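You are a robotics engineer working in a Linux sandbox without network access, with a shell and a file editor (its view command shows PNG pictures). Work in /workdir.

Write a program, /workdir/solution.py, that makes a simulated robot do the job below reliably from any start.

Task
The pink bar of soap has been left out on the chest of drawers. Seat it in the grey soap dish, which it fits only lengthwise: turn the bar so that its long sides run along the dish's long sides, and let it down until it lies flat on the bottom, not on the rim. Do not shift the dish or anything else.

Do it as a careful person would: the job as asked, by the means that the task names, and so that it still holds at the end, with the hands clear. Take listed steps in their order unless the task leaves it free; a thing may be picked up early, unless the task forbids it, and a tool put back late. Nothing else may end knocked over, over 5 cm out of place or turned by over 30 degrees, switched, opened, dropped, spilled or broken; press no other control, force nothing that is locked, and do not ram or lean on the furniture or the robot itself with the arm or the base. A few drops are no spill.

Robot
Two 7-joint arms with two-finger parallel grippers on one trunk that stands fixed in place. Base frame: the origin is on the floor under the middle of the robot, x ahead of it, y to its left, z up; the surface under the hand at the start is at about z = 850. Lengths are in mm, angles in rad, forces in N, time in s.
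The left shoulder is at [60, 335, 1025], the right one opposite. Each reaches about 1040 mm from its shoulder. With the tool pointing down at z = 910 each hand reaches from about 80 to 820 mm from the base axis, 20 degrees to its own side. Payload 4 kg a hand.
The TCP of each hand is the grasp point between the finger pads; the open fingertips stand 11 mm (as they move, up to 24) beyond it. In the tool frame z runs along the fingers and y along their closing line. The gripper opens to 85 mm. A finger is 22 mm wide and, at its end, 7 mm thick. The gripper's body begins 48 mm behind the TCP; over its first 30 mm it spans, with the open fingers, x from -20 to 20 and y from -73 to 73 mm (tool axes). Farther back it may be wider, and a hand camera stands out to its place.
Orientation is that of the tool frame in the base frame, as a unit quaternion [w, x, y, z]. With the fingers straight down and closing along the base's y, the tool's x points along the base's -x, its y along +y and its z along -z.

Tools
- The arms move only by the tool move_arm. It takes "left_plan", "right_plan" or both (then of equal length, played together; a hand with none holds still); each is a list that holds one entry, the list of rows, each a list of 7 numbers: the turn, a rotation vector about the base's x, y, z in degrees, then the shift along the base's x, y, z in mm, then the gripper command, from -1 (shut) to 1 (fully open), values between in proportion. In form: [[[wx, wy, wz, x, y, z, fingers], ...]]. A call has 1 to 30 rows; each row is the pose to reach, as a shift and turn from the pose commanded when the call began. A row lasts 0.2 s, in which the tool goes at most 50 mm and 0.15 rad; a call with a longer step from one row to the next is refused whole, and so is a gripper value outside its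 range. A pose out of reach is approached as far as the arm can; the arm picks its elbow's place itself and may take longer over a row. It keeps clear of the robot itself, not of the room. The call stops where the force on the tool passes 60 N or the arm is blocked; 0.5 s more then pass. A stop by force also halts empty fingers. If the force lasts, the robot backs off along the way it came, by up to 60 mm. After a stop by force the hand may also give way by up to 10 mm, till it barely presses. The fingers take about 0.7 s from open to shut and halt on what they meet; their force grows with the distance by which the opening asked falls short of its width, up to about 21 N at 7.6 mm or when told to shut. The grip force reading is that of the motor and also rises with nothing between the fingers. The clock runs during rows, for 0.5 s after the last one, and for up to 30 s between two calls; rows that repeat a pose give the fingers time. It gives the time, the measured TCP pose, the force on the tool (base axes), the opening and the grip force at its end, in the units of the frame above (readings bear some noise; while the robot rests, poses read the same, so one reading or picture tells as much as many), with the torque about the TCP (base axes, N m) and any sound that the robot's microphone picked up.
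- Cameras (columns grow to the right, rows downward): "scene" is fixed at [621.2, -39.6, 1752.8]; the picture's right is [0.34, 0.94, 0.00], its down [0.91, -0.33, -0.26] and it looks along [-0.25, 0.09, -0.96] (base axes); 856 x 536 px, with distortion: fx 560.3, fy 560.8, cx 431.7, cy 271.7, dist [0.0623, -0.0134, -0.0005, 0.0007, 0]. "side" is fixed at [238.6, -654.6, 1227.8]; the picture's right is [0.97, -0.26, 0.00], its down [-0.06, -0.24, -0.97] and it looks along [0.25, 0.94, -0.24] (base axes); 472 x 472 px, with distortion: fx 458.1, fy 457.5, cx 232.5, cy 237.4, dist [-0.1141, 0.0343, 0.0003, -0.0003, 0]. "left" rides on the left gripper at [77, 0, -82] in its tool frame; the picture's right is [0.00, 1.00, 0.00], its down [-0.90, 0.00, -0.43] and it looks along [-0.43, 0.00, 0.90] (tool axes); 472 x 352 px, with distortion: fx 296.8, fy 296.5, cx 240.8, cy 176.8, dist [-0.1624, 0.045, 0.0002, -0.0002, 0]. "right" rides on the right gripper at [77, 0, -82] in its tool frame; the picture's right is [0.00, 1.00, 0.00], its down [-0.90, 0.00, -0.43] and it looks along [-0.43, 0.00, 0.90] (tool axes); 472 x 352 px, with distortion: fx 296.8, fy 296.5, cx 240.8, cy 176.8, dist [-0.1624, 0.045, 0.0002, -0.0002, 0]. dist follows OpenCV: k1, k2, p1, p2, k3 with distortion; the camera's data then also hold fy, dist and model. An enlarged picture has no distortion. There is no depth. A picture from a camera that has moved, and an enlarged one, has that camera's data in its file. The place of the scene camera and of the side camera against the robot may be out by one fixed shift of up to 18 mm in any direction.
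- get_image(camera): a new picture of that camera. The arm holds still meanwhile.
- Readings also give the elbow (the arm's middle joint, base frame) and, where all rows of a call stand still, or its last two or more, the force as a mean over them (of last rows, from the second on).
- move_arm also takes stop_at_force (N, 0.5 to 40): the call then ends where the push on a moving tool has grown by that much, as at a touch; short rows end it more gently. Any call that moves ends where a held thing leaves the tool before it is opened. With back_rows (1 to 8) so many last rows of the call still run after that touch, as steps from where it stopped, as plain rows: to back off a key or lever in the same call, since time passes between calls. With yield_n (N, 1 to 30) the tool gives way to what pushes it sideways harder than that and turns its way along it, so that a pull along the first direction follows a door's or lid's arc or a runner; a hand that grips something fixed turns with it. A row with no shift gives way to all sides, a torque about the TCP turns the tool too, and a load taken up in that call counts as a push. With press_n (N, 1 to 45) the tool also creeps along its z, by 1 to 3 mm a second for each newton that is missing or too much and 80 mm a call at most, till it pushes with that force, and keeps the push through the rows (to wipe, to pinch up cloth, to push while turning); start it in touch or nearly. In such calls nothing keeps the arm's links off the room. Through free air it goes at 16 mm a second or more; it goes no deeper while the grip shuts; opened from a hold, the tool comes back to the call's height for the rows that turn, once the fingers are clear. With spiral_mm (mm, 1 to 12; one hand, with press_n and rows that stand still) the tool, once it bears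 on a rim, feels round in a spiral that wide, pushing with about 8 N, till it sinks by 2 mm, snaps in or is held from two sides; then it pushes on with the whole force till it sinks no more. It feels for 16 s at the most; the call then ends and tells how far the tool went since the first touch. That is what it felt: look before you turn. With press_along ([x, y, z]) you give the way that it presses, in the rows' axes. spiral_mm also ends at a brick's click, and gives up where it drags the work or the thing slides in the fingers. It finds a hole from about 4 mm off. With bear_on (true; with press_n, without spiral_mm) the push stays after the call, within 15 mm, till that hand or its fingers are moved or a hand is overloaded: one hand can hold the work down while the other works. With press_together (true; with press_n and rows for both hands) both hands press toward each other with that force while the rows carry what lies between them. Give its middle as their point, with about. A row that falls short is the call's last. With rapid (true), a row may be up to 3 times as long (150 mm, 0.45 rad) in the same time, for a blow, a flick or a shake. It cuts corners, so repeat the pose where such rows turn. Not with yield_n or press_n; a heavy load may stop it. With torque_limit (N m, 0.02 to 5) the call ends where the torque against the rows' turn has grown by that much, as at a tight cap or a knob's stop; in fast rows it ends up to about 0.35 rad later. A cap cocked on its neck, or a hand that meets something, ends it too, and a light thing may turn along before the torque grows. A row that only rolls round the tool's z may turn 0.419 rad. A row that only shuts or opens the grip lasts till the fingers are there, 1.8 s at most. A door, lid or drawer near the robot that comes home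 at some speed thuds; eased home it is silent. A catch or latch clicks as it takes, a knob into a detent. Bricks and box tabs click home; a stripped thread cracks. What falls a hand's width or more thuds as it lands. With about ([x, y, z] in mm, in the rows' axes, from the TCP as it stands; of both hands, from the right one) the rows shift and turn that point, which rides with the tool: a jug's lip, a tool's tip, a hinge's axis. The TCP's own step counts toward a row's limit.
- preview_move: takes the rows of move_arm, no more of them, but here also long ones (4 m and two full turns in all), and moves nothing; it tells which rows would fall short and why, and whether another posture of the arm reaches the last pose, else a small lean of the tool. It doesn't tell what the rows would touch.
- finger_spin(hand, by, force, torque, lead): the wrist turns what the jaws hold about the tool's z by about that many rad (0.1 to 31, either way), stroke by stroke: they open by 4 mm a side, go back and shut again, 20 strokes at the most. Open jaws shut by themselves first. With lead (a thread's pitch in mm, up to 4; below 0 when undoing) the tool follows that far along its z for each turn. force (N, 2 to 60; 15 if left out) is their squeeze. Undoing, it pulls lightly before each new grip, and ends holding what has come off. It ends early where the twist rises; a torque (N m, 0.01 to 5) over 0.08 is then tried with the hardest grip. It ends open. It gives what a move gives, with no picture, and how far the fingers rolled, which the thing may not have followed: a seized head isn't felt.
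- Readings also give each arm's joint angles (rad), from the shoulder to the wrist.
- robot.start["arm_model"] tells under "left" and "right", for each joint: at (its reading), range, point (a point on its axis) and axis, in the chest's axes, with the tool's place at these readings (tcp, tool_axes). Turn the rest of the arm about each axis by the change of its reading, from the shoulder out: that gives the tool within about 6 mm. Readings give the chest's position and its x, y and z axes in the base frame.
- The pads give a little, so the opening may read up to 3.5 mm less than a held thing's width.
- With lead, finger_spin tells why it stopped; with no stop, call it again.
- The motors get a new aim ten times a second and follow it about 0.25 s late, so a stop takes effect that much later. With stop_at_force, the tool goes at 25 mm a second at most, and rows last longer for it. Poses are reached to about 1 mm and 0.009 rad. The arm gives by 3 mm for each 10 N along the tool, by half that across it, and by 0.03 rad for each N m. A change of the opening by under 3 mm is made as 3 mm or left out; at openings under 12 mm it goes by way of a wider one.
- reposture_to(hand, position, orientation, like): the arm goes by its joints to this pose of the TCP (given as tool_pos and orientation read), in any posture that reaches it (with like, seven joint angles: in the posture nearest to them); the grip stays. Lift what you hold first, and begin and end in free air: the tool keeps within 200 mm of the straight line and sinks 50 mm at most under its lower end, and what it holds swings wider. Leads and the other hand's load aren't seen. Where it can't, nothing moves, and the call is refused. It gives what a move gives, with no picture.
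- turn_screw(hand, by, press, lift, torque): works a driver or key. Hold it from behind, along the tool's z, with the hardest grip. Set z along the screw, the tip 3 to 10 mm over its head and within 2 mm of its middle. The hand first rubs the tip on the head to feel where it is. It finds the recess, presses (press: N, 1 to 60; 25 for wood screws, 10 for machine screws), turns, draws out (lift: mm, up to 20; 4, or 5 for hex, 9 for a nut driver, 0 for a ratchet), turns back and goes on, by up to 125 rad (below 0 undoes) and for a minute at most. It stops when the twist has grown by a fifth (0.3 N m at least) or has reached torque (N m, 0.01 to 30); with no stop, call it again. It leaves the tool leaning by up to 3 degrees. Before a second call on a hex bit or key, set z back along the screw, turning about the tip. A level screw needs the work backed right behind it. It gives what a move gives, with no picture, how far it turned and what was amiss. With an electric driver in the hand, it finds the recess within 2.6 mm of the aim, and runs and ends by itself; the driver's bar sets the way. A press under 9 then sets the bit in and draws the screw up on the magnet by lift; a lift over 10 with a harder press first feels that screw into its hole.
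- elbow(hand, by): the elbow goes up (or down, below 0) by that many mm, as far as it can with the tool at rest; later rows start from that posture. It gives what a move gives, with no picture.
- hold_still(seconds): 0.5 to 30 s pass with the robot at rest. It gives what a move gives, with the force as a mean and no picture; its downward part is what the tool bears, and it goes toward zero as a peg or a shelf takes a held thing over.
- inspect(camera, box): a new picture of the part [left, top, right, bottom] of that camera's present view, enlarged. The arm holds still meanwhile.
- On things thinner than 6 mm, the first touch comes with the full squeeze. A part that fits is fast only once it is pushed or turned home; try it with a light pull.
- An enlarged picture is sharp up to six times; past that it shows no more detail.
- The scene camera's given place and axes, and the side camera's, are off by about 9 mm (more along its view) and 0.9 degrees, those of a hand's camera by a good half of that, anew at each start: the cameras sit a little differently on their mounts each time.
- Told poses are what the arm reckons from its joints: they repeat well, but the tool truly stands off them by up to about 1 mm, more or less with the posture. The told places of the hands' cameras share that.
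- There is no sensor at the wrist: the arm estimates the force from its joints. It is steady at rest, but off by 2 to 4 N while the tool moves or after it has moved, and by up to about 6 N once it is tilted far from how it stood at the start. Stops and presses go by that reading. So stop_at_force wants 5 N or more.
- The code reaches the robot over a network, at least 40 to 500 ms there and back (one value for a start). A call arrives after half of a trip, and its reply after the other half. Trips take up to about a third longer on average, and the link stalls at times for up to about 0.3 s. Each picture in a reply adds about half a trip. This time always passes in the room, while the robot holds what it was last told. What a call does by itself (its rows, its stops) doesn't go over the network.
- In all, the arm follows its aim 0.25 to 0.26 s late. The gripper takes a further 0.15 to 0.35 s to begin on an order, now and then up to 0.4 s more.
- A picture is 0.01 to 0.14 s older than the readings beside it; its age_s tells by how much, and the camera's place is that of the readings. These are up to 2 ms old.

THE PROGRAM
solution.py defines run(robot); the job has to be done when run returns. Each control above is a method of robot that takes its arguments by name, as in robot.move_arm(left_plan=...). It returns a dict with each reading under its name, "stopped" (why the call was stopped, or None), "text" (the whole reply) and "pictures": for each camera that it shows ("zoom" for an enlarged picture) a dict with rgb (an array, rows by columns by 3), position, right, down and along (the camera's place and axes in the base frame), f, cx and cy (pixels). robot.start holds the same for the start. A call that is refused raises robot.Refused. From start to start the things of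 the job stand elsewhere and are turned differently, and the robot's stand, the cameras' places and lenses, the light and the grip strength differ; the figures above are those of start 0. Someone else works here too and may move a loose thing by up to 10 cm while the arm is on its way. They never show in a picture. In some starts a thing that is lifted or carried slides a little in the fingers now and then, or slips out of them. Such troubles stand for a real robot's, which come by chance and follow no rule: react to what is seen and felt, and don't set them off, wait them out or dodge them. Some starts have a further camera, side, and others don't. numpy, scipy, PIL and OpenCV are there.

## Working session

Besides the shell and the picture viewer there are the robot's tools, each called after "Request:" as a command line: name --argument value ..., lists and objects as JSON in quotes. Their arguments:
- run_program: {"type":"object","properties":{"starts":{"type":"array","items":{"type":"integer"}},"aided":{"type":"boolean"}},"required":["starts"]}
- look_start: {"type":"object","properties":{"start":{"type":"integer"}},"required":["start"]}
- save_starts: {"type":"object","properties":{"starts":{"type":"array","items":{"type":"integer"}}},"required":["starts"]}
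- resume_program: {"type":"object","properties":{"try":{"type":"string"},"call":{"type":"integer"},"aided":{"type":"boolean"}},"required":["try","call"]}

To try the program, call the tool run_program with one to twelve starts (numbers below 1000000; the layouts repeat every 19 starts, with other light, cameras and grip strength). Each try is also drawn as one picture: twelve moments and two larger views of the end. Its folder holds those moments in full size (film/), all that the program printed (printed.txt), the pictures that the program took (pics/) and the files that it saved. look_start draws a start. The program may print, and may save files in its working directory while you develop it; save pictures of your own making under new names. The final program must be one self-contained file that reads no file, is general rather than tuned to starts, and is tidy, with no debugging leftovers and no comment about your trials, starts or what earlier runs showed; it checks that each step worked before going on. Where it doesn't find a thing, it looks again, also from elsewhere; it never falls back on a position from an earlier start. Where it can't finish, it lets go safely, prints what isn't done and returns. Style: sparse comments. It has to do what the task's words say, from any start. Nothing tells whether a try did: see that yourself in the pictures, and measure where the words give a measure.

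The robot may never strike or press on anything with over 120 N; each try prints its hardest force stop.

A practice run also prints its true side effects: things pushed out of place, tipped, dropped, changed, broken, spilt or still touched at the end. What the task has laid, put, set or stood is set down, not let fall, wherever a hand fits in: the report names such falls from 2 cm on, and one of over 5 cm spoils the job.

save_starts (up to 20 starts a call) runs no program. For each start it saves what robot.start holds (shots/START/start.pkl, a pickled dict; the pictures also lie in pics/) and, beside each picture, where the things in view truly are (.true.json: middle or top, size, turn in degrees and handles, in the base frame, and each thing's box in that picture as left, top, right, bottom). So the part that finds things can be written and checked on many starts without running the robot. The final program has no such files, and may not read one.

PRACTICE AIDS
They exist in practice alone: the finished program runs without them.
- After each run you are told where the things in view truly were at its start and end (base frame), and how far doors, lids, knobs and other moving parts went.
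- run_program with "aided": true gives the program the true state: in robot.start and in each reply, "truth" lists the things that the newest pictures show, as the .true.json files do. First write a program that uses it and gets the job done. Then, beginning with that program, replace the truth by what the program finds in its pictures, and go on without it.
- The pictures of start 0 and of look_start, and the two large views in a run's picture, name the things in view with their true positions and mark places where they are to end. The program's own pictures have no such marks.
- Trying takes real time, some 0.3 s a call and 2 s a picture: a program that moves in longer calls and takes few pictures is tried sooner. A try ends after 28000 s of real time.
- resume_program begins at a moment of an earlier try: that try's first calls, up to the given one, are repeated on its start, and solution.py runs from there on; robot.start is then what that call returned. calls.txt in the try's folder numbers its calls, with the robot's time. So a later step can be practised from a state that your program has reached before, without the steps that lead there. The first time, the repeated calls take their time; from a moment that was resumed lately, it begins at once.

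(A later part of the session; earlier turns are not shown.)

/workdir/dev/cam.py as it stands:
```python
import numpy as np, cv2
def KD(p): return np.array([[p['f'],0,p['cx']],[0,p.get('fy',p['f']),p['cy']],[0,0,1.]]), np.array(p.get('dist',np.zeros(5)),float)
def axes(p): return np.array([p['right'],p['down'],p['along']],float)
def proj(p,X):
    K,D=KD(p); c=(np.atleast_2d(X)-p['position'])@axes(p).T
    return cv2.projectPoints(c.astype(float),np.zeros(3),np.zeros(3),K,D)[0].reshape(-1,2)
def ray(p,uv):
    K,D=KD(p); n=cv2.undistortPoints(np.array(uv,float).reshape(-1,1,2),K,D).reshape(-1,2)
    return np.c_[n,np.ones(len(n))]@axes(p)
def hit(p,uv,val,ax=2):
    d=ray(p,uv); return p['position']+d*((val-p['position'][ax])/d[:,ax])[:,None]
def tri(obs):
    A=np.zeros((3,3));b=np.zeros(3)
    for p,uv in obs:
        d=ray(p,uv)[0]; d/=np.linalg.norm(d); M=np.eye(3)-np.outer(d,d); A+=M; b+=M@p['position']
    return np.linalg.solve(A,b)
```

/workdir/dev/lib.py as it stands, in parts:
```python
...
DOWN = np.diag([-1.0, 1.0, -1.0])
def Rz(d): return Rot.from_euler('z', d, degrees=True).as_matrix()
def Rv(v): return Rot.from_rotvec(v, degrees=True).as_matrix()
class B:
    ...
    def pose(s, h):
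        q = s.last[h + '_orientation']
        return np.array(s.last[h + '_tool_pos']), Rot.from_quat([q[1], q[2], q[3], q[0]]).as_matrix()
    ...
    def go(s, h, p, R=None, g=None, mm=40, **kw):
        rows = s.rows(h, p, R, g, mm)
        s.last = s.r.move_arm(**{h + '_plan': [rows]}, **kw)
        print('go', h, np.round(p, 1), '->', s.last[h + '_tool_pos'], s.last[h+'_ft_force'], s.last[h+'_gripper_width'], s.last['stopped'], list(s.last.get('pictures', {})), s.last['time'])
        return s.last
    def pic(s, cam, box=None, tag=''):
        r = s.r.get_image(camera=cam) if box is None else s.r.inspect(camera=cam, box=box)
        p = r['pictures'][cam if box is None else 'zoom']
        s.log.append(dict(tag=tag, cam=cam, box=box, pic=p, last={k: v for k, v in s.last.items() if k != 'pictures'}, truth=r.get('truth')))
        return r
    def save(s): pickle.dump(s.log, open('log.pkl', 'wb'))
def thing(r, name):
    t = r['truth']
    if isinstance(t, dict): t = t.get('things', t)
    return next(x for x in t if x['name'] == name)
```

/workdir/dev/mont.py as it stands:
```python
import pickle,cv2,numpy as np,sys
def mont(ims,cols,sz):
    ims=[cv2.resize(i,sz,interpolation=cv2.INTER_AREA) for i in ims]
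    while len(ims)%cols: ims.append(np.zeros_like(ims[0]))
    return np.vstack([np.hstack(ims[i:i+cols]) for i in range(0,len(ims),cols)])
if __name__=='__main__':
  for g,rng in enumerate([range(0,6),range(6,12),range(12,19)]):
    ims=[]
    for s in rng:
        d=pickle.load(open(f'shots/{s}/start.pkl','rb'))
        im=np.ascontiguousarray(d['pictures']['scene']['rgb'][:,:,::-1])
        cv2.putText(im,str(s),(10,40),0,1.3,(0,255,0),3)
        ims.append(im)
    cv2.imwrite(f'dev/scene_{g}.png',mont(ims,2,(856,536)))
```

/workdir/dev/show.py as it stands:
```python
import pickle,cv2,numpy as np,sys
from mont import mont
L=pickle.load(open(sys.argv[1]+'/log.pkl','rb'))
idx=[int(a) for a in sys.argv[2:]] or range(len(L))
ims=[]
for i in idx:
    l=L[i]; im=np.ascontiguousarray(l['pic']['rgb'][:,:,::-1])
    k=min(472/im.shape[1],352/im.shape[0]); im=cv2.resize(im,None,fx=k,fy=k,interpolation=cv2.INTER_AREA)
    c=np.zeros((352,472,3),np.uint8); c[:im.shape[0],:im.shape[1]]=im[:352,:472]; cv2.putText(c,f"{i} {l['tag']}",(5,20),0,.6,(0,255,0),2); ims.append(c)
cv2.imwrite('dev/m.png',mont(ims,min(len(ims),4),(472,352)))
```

View /workdir/dev/m.png

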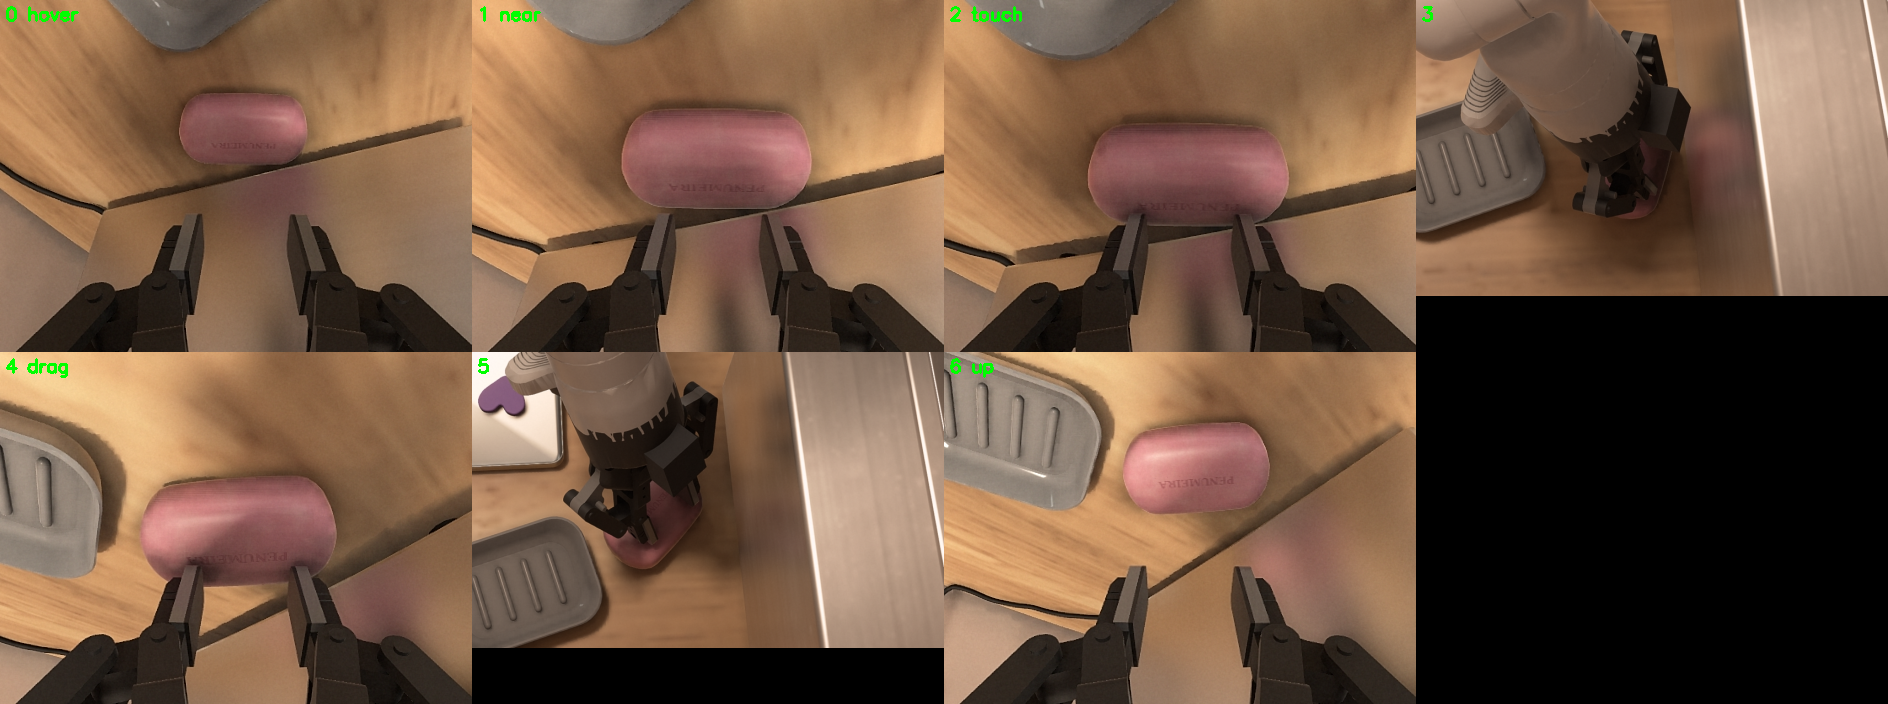

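```bash
cd /workdir; cat > dev/e3.py <<'E'
from cam import *
E
python3 - <<'E'
import pickle
print([ (s,'side' in pickle.load(open(f'/workdir/shots/{s}/start.pkl','rb'))['pictures']) for s in range(19)])
print(pickle.load(open(f'/workdir/shots/7/start.pkl','rb'))['pictures']['side']['position'])
E
cat > dev/e3.py <<'E'
def T(b, robot, tag=''):
    r = b.pic('right', tag=tag)
    for n in ('bar of soap', 'soap dish'):
        try: print('   ', tag, list(thing(r, n).values()))
        except StopIteration: pass
    return r
def zoom(b, cam, X, half):
    p = b.pic(cam)['pictures'][cam]; b.log.pop()
    c = (X - p['position']) @ axes(p).T
    u, v = proj(p, X)[0]; h = half * p['f'] / c[2]
    b.pic(cam, [int(u - h), int(v - h), int(u + h), int(v + h)], tag='z')
def run(robot):
    b = B(robot); b.g['right'] = -0.1
    robot.hold_still(seconds=3)
    r = T(b, robot, 'held')
    t = thing(r, 'bar of soap'); soap = np.array(t['centre']); yaw = t['yaw']
    d = thing(r, 'soap dish'); dish = np.array(d['centre'])
    b.go('right', [490, 100, 1000])
    R = Rz(yaw) @ Rv([0, -15, 0]) @ Rz(180) @ DOWN
    b.go('right', [490, 100, 1000], R, g=0.7)
    tcp = soap + [0, 0, 10]
    b.go('right', tcp - 80 * R[:, 2], R); T(b, robot, 'hover')
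    b.go('right', tcp, mm=5, stop_at_force=6); T(b, robot, 'down')
    b.go('right', b.pose('right')[0], g=-1); T(b, robot, 'shut'); print(b.last['right_grip_force'])
    b.go('right', tcp + [0, -10, 60], mm=15); T(b, robot, 'lift')
    S = robot.get_image(camera='side')['pictures']['side']['position']
    X = np.array([500, -20, 1050.]); az = np.degrees(np.arctan2(X[1] - S[1], X[0] - S[0])); print(S, az)
    el = np.degrees(np.arctan2(S[2] - X[2], np.hypot(*(X - S)[:2]))); print(el)
    for k in (0, 90):
        y2 = az + k - 180
        R2 = Rv(el * np.array([-np.sin(np.radians(az)), np.cos(np.radians(az)), 0])) @ Rz(y2 - yaw) @ R
        b.go('right', X, R2); T(b, robot, 'show'); zoom(b, 'side', X - [0, 0, 10], 70)
    R3 = Rz(d['yaw'] - 180 - yaw) @ R
    b.go('right', dish + [0, 0, 100], R3); T(b, robot, 'above')
    b.go('right', dish + [0, 0, 45], R3); T(b, robot, 'above')
    b.go('right', dish + [0, 0, 5], mm=3, stop_at_force=6); T(b, robot, 'in'); zoom(b, 'side', dish, 90)
    b.go('right', b.pose('right')[0], g=0.52); T(b, robot, 'open')
    b.go('right', dish + [0, 0, 100], mm=10); T(b, robot, 'end'); zoom(b, 'side', dish, 90)
    b.save()
E
cat dev/lib.py dev/cam.py dev/e3.py > solution.py
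```

```text
[(0, True), (1, True), (2, True), (3, True), (4, True), (5, True), (6, True), (7, True), (8, True), (9, True), (10, True), (11, True), (12, True), (13, True), (14, True), (15, True), (16, True), (17, True), (18, True)]
[ 586.6 -510.7 1288.2]
```

Request:
resume_program --try "runs/003_start7" --call 17 --aided true

```text
start 7: the program ran to its end; ended at 78 s after 35 calls; force stops 0; side effects: none; picture: runs/004_start7/film.png
truly, at the start (base frame, mm): bar of soap middle [561.0, 178.0, 865.0], turned -20.0 degrees; soap dish middle [555.0, 44.0, 862.0], turned 106.0 degrees; mini oven temperature dial middle [383.0, 259.0, 1042.0], turned to -0.0 degrees (shut 0.0, open 270.0); mini oven timer dial middle [383.0, 259.0, 944.0], turned to 0.0 degrees (shut 0.0, open 270.0); mini oven door middle [397.0, 479.0, 993.0], turned to -0.0 degrees (shut 0.0, open 88.0); dial middle [589.0, -130.0, 898.0], turned to 0.0 degrees (shut 0.0, open 355.0); polymer clay bear middle [390.0, -35.0, 857.0], turned -100.0 degrees; small baking tin middle [389.0, 0.0, 857.0], turned 90.0 degrees; polymer clay heart middle [388.0, 35.0, 857.0], turned -100.0 degrees; kitchen timer middle [589.0, -130.0, 867.0], turned -90.0 degrees; top chest drawer middle [510.0, 250.0, 721.0], slid to 0.0 (shut 0.0, open 393.0); mini oven cord middle [793.0, 122.0, 890.0]
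truly, at the end (base frame, mm): bar of soap middle [503.0, 154.0, 865.0], turned -44.0 degrees; soap dish middle [555.0, 45.0, 862.0], turned 106.0 degrees; dial middle [589.0, -130.0, 898.0], turned to 0.0 degrees (shut 0.0, open 355.0); polymer clay heart middle [388.0, 35.0, 857.0], turned -100.0 degrees; kitchen timer middle [589.0, -130.0, 867.0], turned -90.0 degrees; small baking tin middle [389.0, 0.0, 857.0], turned 90.0 degrees; polymer clay bear middle [390.0, -35.0, 857.0], turned -100.0 degrees; mini oven door middle [397.0, 479.0, 993.0], turned to -0.0 degrees (shut 0.0, open 88.0); mini oven temperature dial middle [383.0, 259.0, 1042.0], turned to -0.0 degrees (shut 0.0, open 270.0); mini oven cord middle [793.0, 122.0, 890.0]; mini oven timer dial middle [383.0, 259.0, 944.0], turned to 0.0 degrees (shut 0.0, open 270.0); top chest drawer middle [510.0, 250.0, 721.0], slid to 0.0 (shut 0.0, open 393.0)
truly, parts that move: mini oven temperature dial turns from 0 (shut) to 270 (open) degrees: -0 at the start, -0 to -0 on the way, -0 at the end; mini oven timer dial turns from 0 (shut) to 270 (open) degrees: 0 at the start, 0 to 0 on the way, 0 at the end; mini oven door turns from 0 (shut) to 88 (open) degrees: -0 at the start, -0 to -0 on the way, -0 at the end; dial turns from 0 (shut) to 355 (open) degrees: 0 at the start, 0 to 0 on the way, 0 at the end; top chest drawer slides from 0 (shut) to 393 (open) mm: 0 at the start, 0 to 0 on the way, 0 at the end; second chest drawer slides from 0 (shut) to 393 (open) mm: 0 at the start, 0 to 0 on the way, 0 at the end
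]
    shut ['soap dish', [555.0, 44.0, 862.0], [125.0, 90.0, 24.0], 106.0, 0, [850.0, 874.0]]
19.4
go right [503. 144. 935.] -> [503.3, 144.1, 935.4] [-2.4, 1.7, 4.0] 0.0 None [] 47.7
    lift ['bar of soap', [503.0, 154.0, 865.0], [87.0, 57.0, 30.0], -44.0, 11, [845.0, 885.0]]
    lift ['soap dish', [555.0, 44.0, 862.0], [125.0, 90.0, 24.0], 106.0, 0, [850.0, 874.0]]
[ 586.6 -510.7 1288.2] 100.00864589976506
25.549734954054642
go right [ 500.  -20. 1050.] -> [500.3, -20.3, 1049.7] [-1.3, 0.6, 2.0] 0.0 None [] 51.2
    show ['bar of soap', [503.0, 154.0, 865.0], [87.0, 57.0, 30.0], -44.0, 11, [845.0, 885.0]]
    show ['soap dish', [555.0, 44.0, 862.0], [125.0, 90.0, 24.0], 106.0, 0, [850.0, 874.0]]
go right [ 500.  -20. 1050.] -> [499.6, -19.4, 1050.3] [-1.1, 0.5, 1.9] 0.0 None [] 56.6
    show ['bar of soap', [503.0, 154.0, 865.0], [87.0, 57.0, 30.0], -44.0, 11, [845.0, 885.0]]
    show ['soap dish', [555.0, 44.0, 862.0], [125.0, 90.0, 24.0], 106.0, 0, [850.0, 874.0]]
go right [555.  44. 962.] -> [555.0, 44.5, 962.2] [-1.3, 0.0, 4.3] 0.0 None [] 62.0
    above ['bar of soap', [503.0, 154.0, 865.0], [87.0, 57.0, 30.0], -44.0, 11, [845.0, 885.0]]
    above ['soap dish', [555.0, 44.0, 862.0], [125.0, 90.0, 24.0], 106.0, 0, [850.0, 874.0]]
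go right [555.  44. 907.] -> [555.1, 42.9, 906.7] [-2.2, 2.2, 3.0] 0.0 None [] 64.1
    above ['bar of soap', [503.0, 154.0, 865.0], [87.0, 57.0, 30.0], -44.0, 11, [845.0, 885.0]]
    above ['soap dish', [555.0, 44.0, 862.0], [125.0, 90.0, 24.0], 106.0, 0, [850.0, 874.0]]
go right [555.  44. 867.] -> [555.2, 43.9, 881.8] [-1.9, 0.1, 3.9] 0.0 stopped in row 11 (right hand): the force on the tool changed by as much as was asked; the commanded pose now lies on the row's line, as far along as the tool got [] 68.0
    in ['bar of soap', [503.0, 154.0, 865.0], [87.0, 57.0, 30.0], -44.0, 11, [845.0, 885.0]]
    in ['soap dish', [555.0, 44.0, 862.0], [125.0, 90.0, 24.0], 106.0, 0, [850.0, 874.0]]
go right [555.2  43.9 881.8] -> [555.3, 43.3, 880.8] [-1.0, 0.0, 0.0] 64.4 None [] 72.4
    open ['bar of soap', [503.0, 154.0, 865.0], [87.0, 57.0, 30.0], -44.0, 11, [845.0, 885.0]]
    open ['soap dish', [555.0, 45.0, 862.0], [125.0, 90.0, 24.0], 106.0, 0, [850.0, 874.0]]
go right [555.  44. 962.] -> [555.0, 44.4, 963.6] [-0.1, 2.9, 0.8] 65.3 None [] 75.8
    end ['bar of soap', [503.0, 154.0, 865.0], [87.0, 57.0, 30.0], -44.0, 11, [845.0, 885.0]]
    end ['soap dish', [555.0, 45.0, 862.0], [125.0, 90.0, 24.0], 106.0, 0, [850.0, 874.0]]
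```

```bash
cd /workdir; head -16 runs/004_start7/printed.txt | cut -c1-250; python3 dev/show.py runs/004_start7 0 1 2 3
```

```text
    held ['bar of soap', [503.0, 154.0, 865.0], [87.0, 57.0, 30.0], -44.0, 11, [845.0, 885.0]]
    held ['soap dish', [555.0, 44.0, 862.0], [125.0, 90.0, 24.0], 106.0, 0, [850.0, 874.0]]
go right [ 490  100 1000] -> [490.1, 100.2, 999.9] [-4.0, 0.9, 3.0] 38.1 None [] 35.5
go right [ 490  100 1000] -> [490.5, 99.9, 1000.0] [-1.0, 1.1, 3.3] 72.1 None [] 39.2
go right [488.1 168.4 952.3] -> [491.6, 152.8, 961.7] [-10.5, -39.6, -3.9] 71.2 None [] 40.8
    hover ['bar of soap', [503.0, 154.0, 865.0], [87.0, 57.0, 30.0], -44.0, 11, [845.0, 885.0]]
    hover ['soap dish', [555.0, 44.0, 862.0], [125.0, 90.0, 24.0], 106.0, 0, [850.0, 874.0]]
go right [503. 154. 875.] -> [490.6, 155.5, 961.3] [-4.1, -0.2, 1.7] 72.1 stopped in row 3 (right hand): the force on the tool changed by as much as was asked; the commanded pose now lies on the row's line, as far along as the tool got [] 42.9
    down ['bar of soap', [503.0, 154.0, 865.0], [87.0, 57.0, 30.0], -44.0, 11, [845.0, 885.0]]
    down ['soap dish', [555.0, 44.0, 862.0], [125.0, 90.0, 24.0], 106.0, 0, [850.0, 874.0]]
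go right [490.6 155.5 961.3] -> [490.4, 155.4, 960.2] [-1.4, 0.7, 2.6] 0.0 None [] 45.6
    shut ['bar of soap', [503.0, 154.0, 865.0], [87.0, 57.0, 30.0], -44.0, 11, [845.0, 885.0]]
    shut ['soap dish', [555.0, 44.0, 862.0], [125.0, 90.0, 24.0], 106.0, 0, [850.0, 874.0]]
19.4
go right [503. 144. 935.] -> [503.3, 144.1, 935.4] [-2.4, 1.7, 4.0] 0.0 None [] 47.7
    lift ['bar of soap', [503.0, 154.0, 865.0], [87.0, 57.0, 30.0], -44.0, 11, [845.0, 885.0]]
```

View /workdir/dev/m.png

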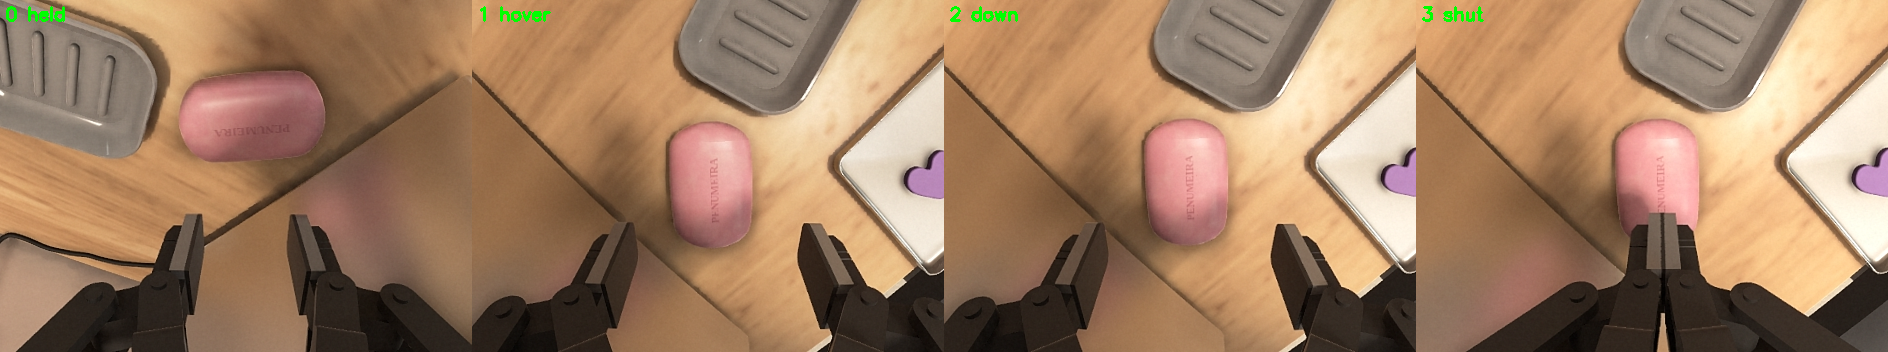

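```bash
cd /workdir; sed -i 's/Rv(\[0, -15, 0\])/Rv([0, 15, 0])/' dev/e3.py; cat dev/lib.py dev/cam.py dev/e3.py > solution.py
```

```text
(no output)
```

Request:
resume_program --try "runs/003_start7" --call 17 --aided true

```text
start 7: the program ran to its end; ended at 78 s after 35 calls; force stops 0; side effects: none; picture: runs/005_start7/film.png
truly, at the start (base frame, mm): bar of soap middle [561.0, 178.0, 865.0], turned -20.0 degrees; soap dish middle [555.0, 44.0, 862.0], turned 106.0 degrees; mini oven temperature dial middle [383.0, 259.0, 1042.0], turned to -0.0 degrees (shut 0.0, open 270.0); mini oven timer dial middle [383.0, 259.0, 944.0], turned to 0.0 degrees (shut 0.0, open 270.0); mini oven door middle [397.0, 479.0, 993.0], turned to -0.0 degrees (shut 0.0, open 88.0); dial middle [589.0, -130.0, 898.0], turned to 0.0 degrees (shut 0.0, open 355.0); polymer clay bear middle [390.0, -35.0, 857.0], turned -100.0 degrees; small baking tin middle [389.0, 0.0, 857.0], turned 90.0 degrees; polymer clay heart middle [388.0, 35.0, 857.0], turned -100.0 degrees; kitchen timer middle [589.0, -130.0, 867.0], turned -90.0 degrees; top chest drawer middle [510.0, 250.0, 721.0], slid to 0.0 (shut 0.0, open 393.0); mini oven cord middle [793.0, 122.0, 890.0]
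truly, at the end (base frame, mm): bar of soap middle [555.0, 44.0, 874.0], turned -74.0 degrees; soap dish middle [554.0, 43.0, 862.0], turned 106.0 degrees; dial middle [589.0, -130.0, 898.0], turned to 0.0 degrees (shut 0.0, open 355.0); polymer clay heart middle [388.0, 35.0, 857.0], turned -100.0 degrees; kitchen timer middle [589.0, -130.0, 867.0], turned -90.0 degrees; small baking tin middle [389.0, 0.0, 857.0], turned 90.0 degrees; polymer clay bear middle [390.0, -35.0, 857.0], turned -100.0 degrees; mini oven door middle [397.0, 479.0, 993.0], turned to -0.0 degrees (shut 0.0, open 88.0); mini oven temperature dial middle [383.0, 259.0, 1042.0], turned to -0.0 degrees (shut 0.0, open 270.0); mini oven cord middle [793.0, 122.0, 890.0]; mini oven timer dial middle [383.0, 259.0, 944.0], turned to 0.0 degrees (shut 0.0, open 270.0); top chest drawer middle [510.0, 250.0, 721.0], slid to 0.0 (shut 0.0, open 393.0)
truly, parts that move: mini oven temperature dial turns from 0 (shut) to 270 (open) degrees: -0 at the start, -0 to -0 on the way, -0 at the end; mini oven timer dial turns from 0 (shut) to 270 (open) degrees: 0 at the start, 0 to 0 on the way, 0 at the end; mini oven door turns from 0 (shut) to 88 (open) degrees: -0 at the start, -0 to -0 on the way, -0 at the end; dial turns from 0 (shut) to 355 (open) degrees: 0 at the start, 0 to 0 on the way, 0 at the end; top chest drawer slides from 0 (shut) to 393 (open) mm: 0 at the start, 0 to 0 on the way, 0 at the end; second chest drawer slides from 0 (shut) to 393 (open) mm: 0 at the start, 0 to 0 on the way, 0 at the end
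ut ['soap dish', [555.0, 44.0, 862.0], [125.0, 90.0, 24.0], 106.0, 0, [850.0, 874.0]]
24.5
go right [503. 144. 935.] -> [502.8, 143.8, 935.7] [-4.2, -0.9, 1.5] 54.4 None [] 50.6
    lift ['bar of soap', [503.0, 144.0, 925.0], [87.0, 57.0, 30.0], -44.0, 10, [906.0, 945.0]]
    lift ['soap dish', [555.0, 44.0, 862.0], [125.0, 90.0, 24.0], 106.0, 0, [850.0, 874.0]]
[ 586.6 -510.7 1288.2] 100.00864589976506
25.549734954054642
go right [ 500.  -20. 1050.] -> [499.5, -19.8, 1048.8] [-3.1, 1.6, 2.9] 54.4 None [] 54.1
    show ['bar of soap', [500.0, -24.0, 1041.0], [87.0, 57.0, 30.0], -80.0, 27, [1004.0, 1077.0]]
    show ['soap dish', [555.0, 44.0, 862.0], [125.0, 90.0, 24.0], 106.0, 0, [850.0, 874.0]]
go right [ 500.  -20. 1050.] -> [499.8, -20.5, 1050.4] [-1.6, -1.0, 1.5] 54.4 None [] 58.8
    show ['bar of soap', [501.0, -24.0, 1041.0], [87.0, 57.0, 30.0], -20.0, 18, [1011.0, 1071.0]]
    show ['soap dish', [555.0, 44.0, 862.0], [125.0, 90.0, 24.0], 106.0, 0, [850.0, 874.0]]
go right [555.  44. 962.] -> [555.0, 44.1, 961.7] [-2.5, 1.8, 2.0] 54.4 None [] 63.4
    above ['bar of soap', [555.0, 44.0, 952.0], [87.0, 57.0, 30.0], -74.0, 10, [933.0, 972.0]]
    above ['soap dish', [555.0, 44.0, 862.0], [125.0, 90.0, 24.0], 106.0, 0, [850.0, 874.0]]
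go right [555.  44. 907.] -> [555.6, 43.9, 906.6] [-4.0, -0.7, 2.9] 54.4 None [] 65.4
    above ['bar of soap', [555.0, 44.0, 897.0], [87.0, 57.0, 30.0], -74.0, 10, [877.0, 917.0]]
    above ['soap dish', [555.0, 44.0, 862.0], [125.0, 90.0, 24.0], 106.0, 0, [850.0, 874.0]]
go right [555.  44. 867.] -> [555.0, 45.0, 884.7] [-5.4, -0.3, 3.5] 53.6 stopped in row 11 (right hand): the force on the tool changed by as much as was asked; the commanded pose now lies on the row's line, as far along as the tool got [] 69.1
    in ['bar of soap', [555.0, 45.0, 875.0], [87.0, 57.0, 30.0], -74.0, 6, [856.0, 893.0]]
    in ['soap dish', [555.0, 44.0, 862.0], [125.0, 90.0, 24.0], 106.0, 0, [850.0, 874.0]]
go right [555.   45.  884.7] -> [554.8, 43.8, 883.7] [-4.8, 0.4, 0.9] 63.6 None [] 72.5
    open ['bar of soap', [555.0, 43.0, 875.0], [87.0, 57.0, 30.0], -74.0, 6, [858.0, 893.0]]
    open ['soap dish', [555.0, 43.0, 862.0], [125.0, 90.0, 24.0], 106.0, 0, [850.0, 875.0]]
go right [555.  44. 962.] -> [555.2, 44.0, 963.6] [-0.9, 2.5, 1.3] 65.3 None [] 75.7
    end ['bar of soap', [555.0, 44.0, 874.0], [87.0, 57.0, 30.0], -74.0, 0, [859.0, 889.0]]
    end ['soap dish', [554.0, 43.0, 862.0], [125.0, 90.0, 24.0], 106.0, 0, [850.0, 874.0]]
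```

```bash
cd /workdir; d=$(ls -d runs/* | tail -1); head -22 $d/printed.txt | cut -c1-130; python3 dev/show.py $d 2 3 4 6 8 9 10 11 12 14 15
```

```text
    held ['bar of soap', [503.0, 154.0, 865.0], [87.0, 57.0, 30.0], -44.0, 11, [845.0, 885.0]]
    held ['soap dish', [555.0, 44.0, 862.0], [125.0, 90.0, 24.0], 106.0, 0, [850.0, 874.0]]
go right [ 490  100 1000] -> [489.6, 100.3, 999.9] [-4.1, 1.0, 3.0] 38.1 None [] 35.5
go right [ 490  100 1000] -> [490.4, 99.8, 1000.4] [-1.8, 1.0, 3.0] 72.1 None [] 39.0
go right [517.9 139.6 952.3] -> [518.5, 139.7, 952.4] [-3.1, 0.7, 2.4] 72.1 None [] 40.3
    hover ['bar of soap', [503.0, 154.0, 865.0], [87.0, 57.0, 30.0], -44.0, 11, [845.0, 885.0]]
    hover ['soap dish', [555.0, 44.0, 862.0], [125.0, 90.0, 24.0], 106.0, 0, [850.0, 874.0]]
go right [503. 154. 875.] -> [502.4, 153.9, 874.1] [-2.0, -0.1, 4.2] 72.1 None [] 45.2
    down ['bar of soap', [503.0, 154.0, 865.0], [87.0, 57.0, 30.0], -44.0, 11, [845.0, 885.0]]
    down ['soap dish', [555.0, 44.0, 862.0], [125.0, 90.0, 24.0], 106.0, 0, [850.0, 874.0]]
go right [502.4 153.9 874.1] -> [502.6, 154.2, 874.7] [-1.9, -0.1, 4.2] 54.4 None [] 48.0
    shut ['bar of soap', [503.0, 154.0, 865.0], [87.0, 57.0, 30.0], -44.0, 10, [845.0, 885.0]]
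    shut ['soap dish', [555.0, 44.0, 862.0], [125.0, 90.0, 24.0], 106.0, 0, [850.0, 874.0]]
24.5
go right [503. 144. 935.] -> [502.8, 143.8, 935.7] [-4.2, -0.9, 1.5] 54.4 None [] 50.6
    lift ['bar of soap', [503.0, 144.0, 925.0], [87.0, 57.0, 30.0], -44.0, 10, [906.0, 945.0]]
    lift ['soap dish', [555.0, 44.0, 862.0], [125.0, 90.0, 24.0], 106.0, 0, [850.0, 874.0]]
[ 586.6 -510.7 1288.2] 100.00864589976506
25.549734954054642
go right [ 500.  -20. 1050.] -> [499.5, -19.8, 1048.8] [-3.1, 1.6, 2.9] 54.4 None [] 54.1
    show ['bar of soap', [500.0, -24.0, 1041.0], [87.0, 57.0, 30.0], -80.0, 27, [1004.0, 1077.0]]
    show ['soap dish', [555.0, 44.0, 862.0], [125.0, 90.0, 24.0], 106.0, 0, [850.0, 874.0]]
```

View /workdir/dev/m.png

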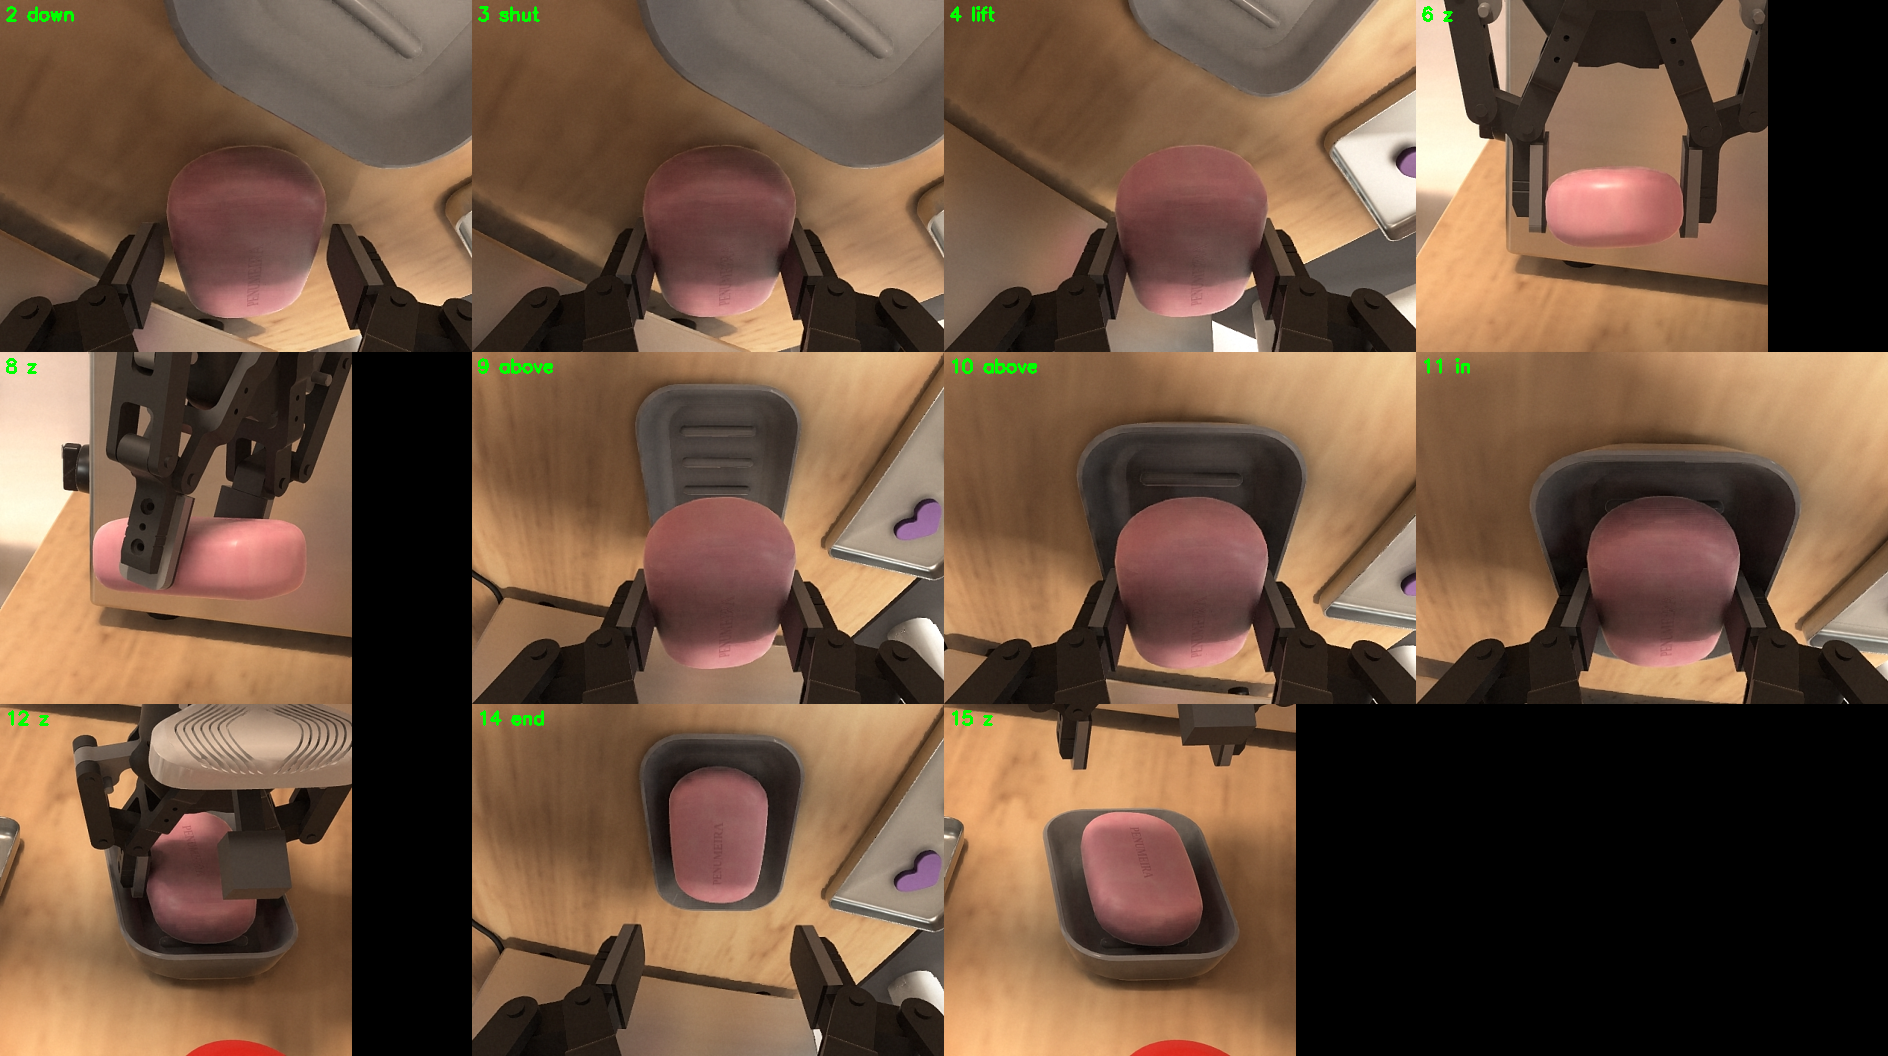

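```bash
cd /workdir; cat > dev/e4.py <<'E'
def zoom(b, p, X, half, tag):
    c = (X - p['position']) @ axes(p).T
    if c[2] < 30 or abs(c[0] / c[2]) > 1 or abs(c[1] / c[2]) > .8: return
    u, v = proj(p, X)[0]; h = half * p['f'] / c[2]; H, W = p['rgb'].shape[:2]
    box = [int(max(0, u - h)), int(max(0, v - h * .8)), int(min(W, u + h)), int(min(H, v + h * .8))]
    if box[2] - box[0] > h * 1.3 and box[3] - box[1] > h: b.pic('right', box, tag=tag)
def aim(cam, target, yaw):
    R0 = Rz(yaw) @ DOWN
    a = R0 @ [-0.43, 0, 0.903]; d = (target - cam) / np.linalg.norm(target - cam)
    w = np.cross(a, d); R = Rot.from_rotvec(w / np.linalg.norm(w) * np.arcsin(np.linalg.norm(w))).as_matrix() @ R0
    return cam - R @ [77, 0, -82], R
def reach(p, R): return np.linalg.norm(p - 309 * R[:, 2] - [60, -335, 1025])
def run(robot):
    b = B(robot)
    soap = np.array(thing(robot.start, 'bar of soap')['centre']); dish = np.array(thing(robot.start, 'soap dish')['centre'])
    p, R = b.pose('left')
    b.go('left', [p[0], p[1], max(p[2], 1190)]); b.go('left', [p[0], max(p[1], soap[1] + 280), 1200]); print(b.last['left_elbow'])
    p, R = b.pose('right'); b.go('right', [p[0], p[1], max(p[2], 1160)])
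    b.pic('scene', tag='scene')
    mid = (soap + dish) / 2
    for tag, tgt, off, yaw in (('A', soap + [70, 0, 0], [-170, -60], 0), ('B', dish, [-170, -60], 0), ('C', mid, [-20, -10], -100)):
        cam = np.array([tgt[0] + off[0], tgt[1] + off[1], 1250.])
        while reach(*aim(cam, tgt, yaw)) > 700: cam[:2] -= 10 * (cam[:2] - [60, -335]) / np.linalg.norm(cam[:2] - [60, -335])
        b.go('right', *aim(cam, tgt, yaw))
        P = b.pic('right', tag=tag)['pictures']['right']
        zoom(b, P, soap, 70, tag + 'soap'); zoom(b, P, dish, 95, tag + 'dish')
        if tag == 'A':
            p, R = b.pose('right')
            for s in (-1, 1): zoom(b, P, p + R @ [0, 47 * s, -5], 24, 'finger')
    b.save()
E
cat dev/lib.py dev/cam.py dev/e4.py > solution.py
```

```text
(no output)
```

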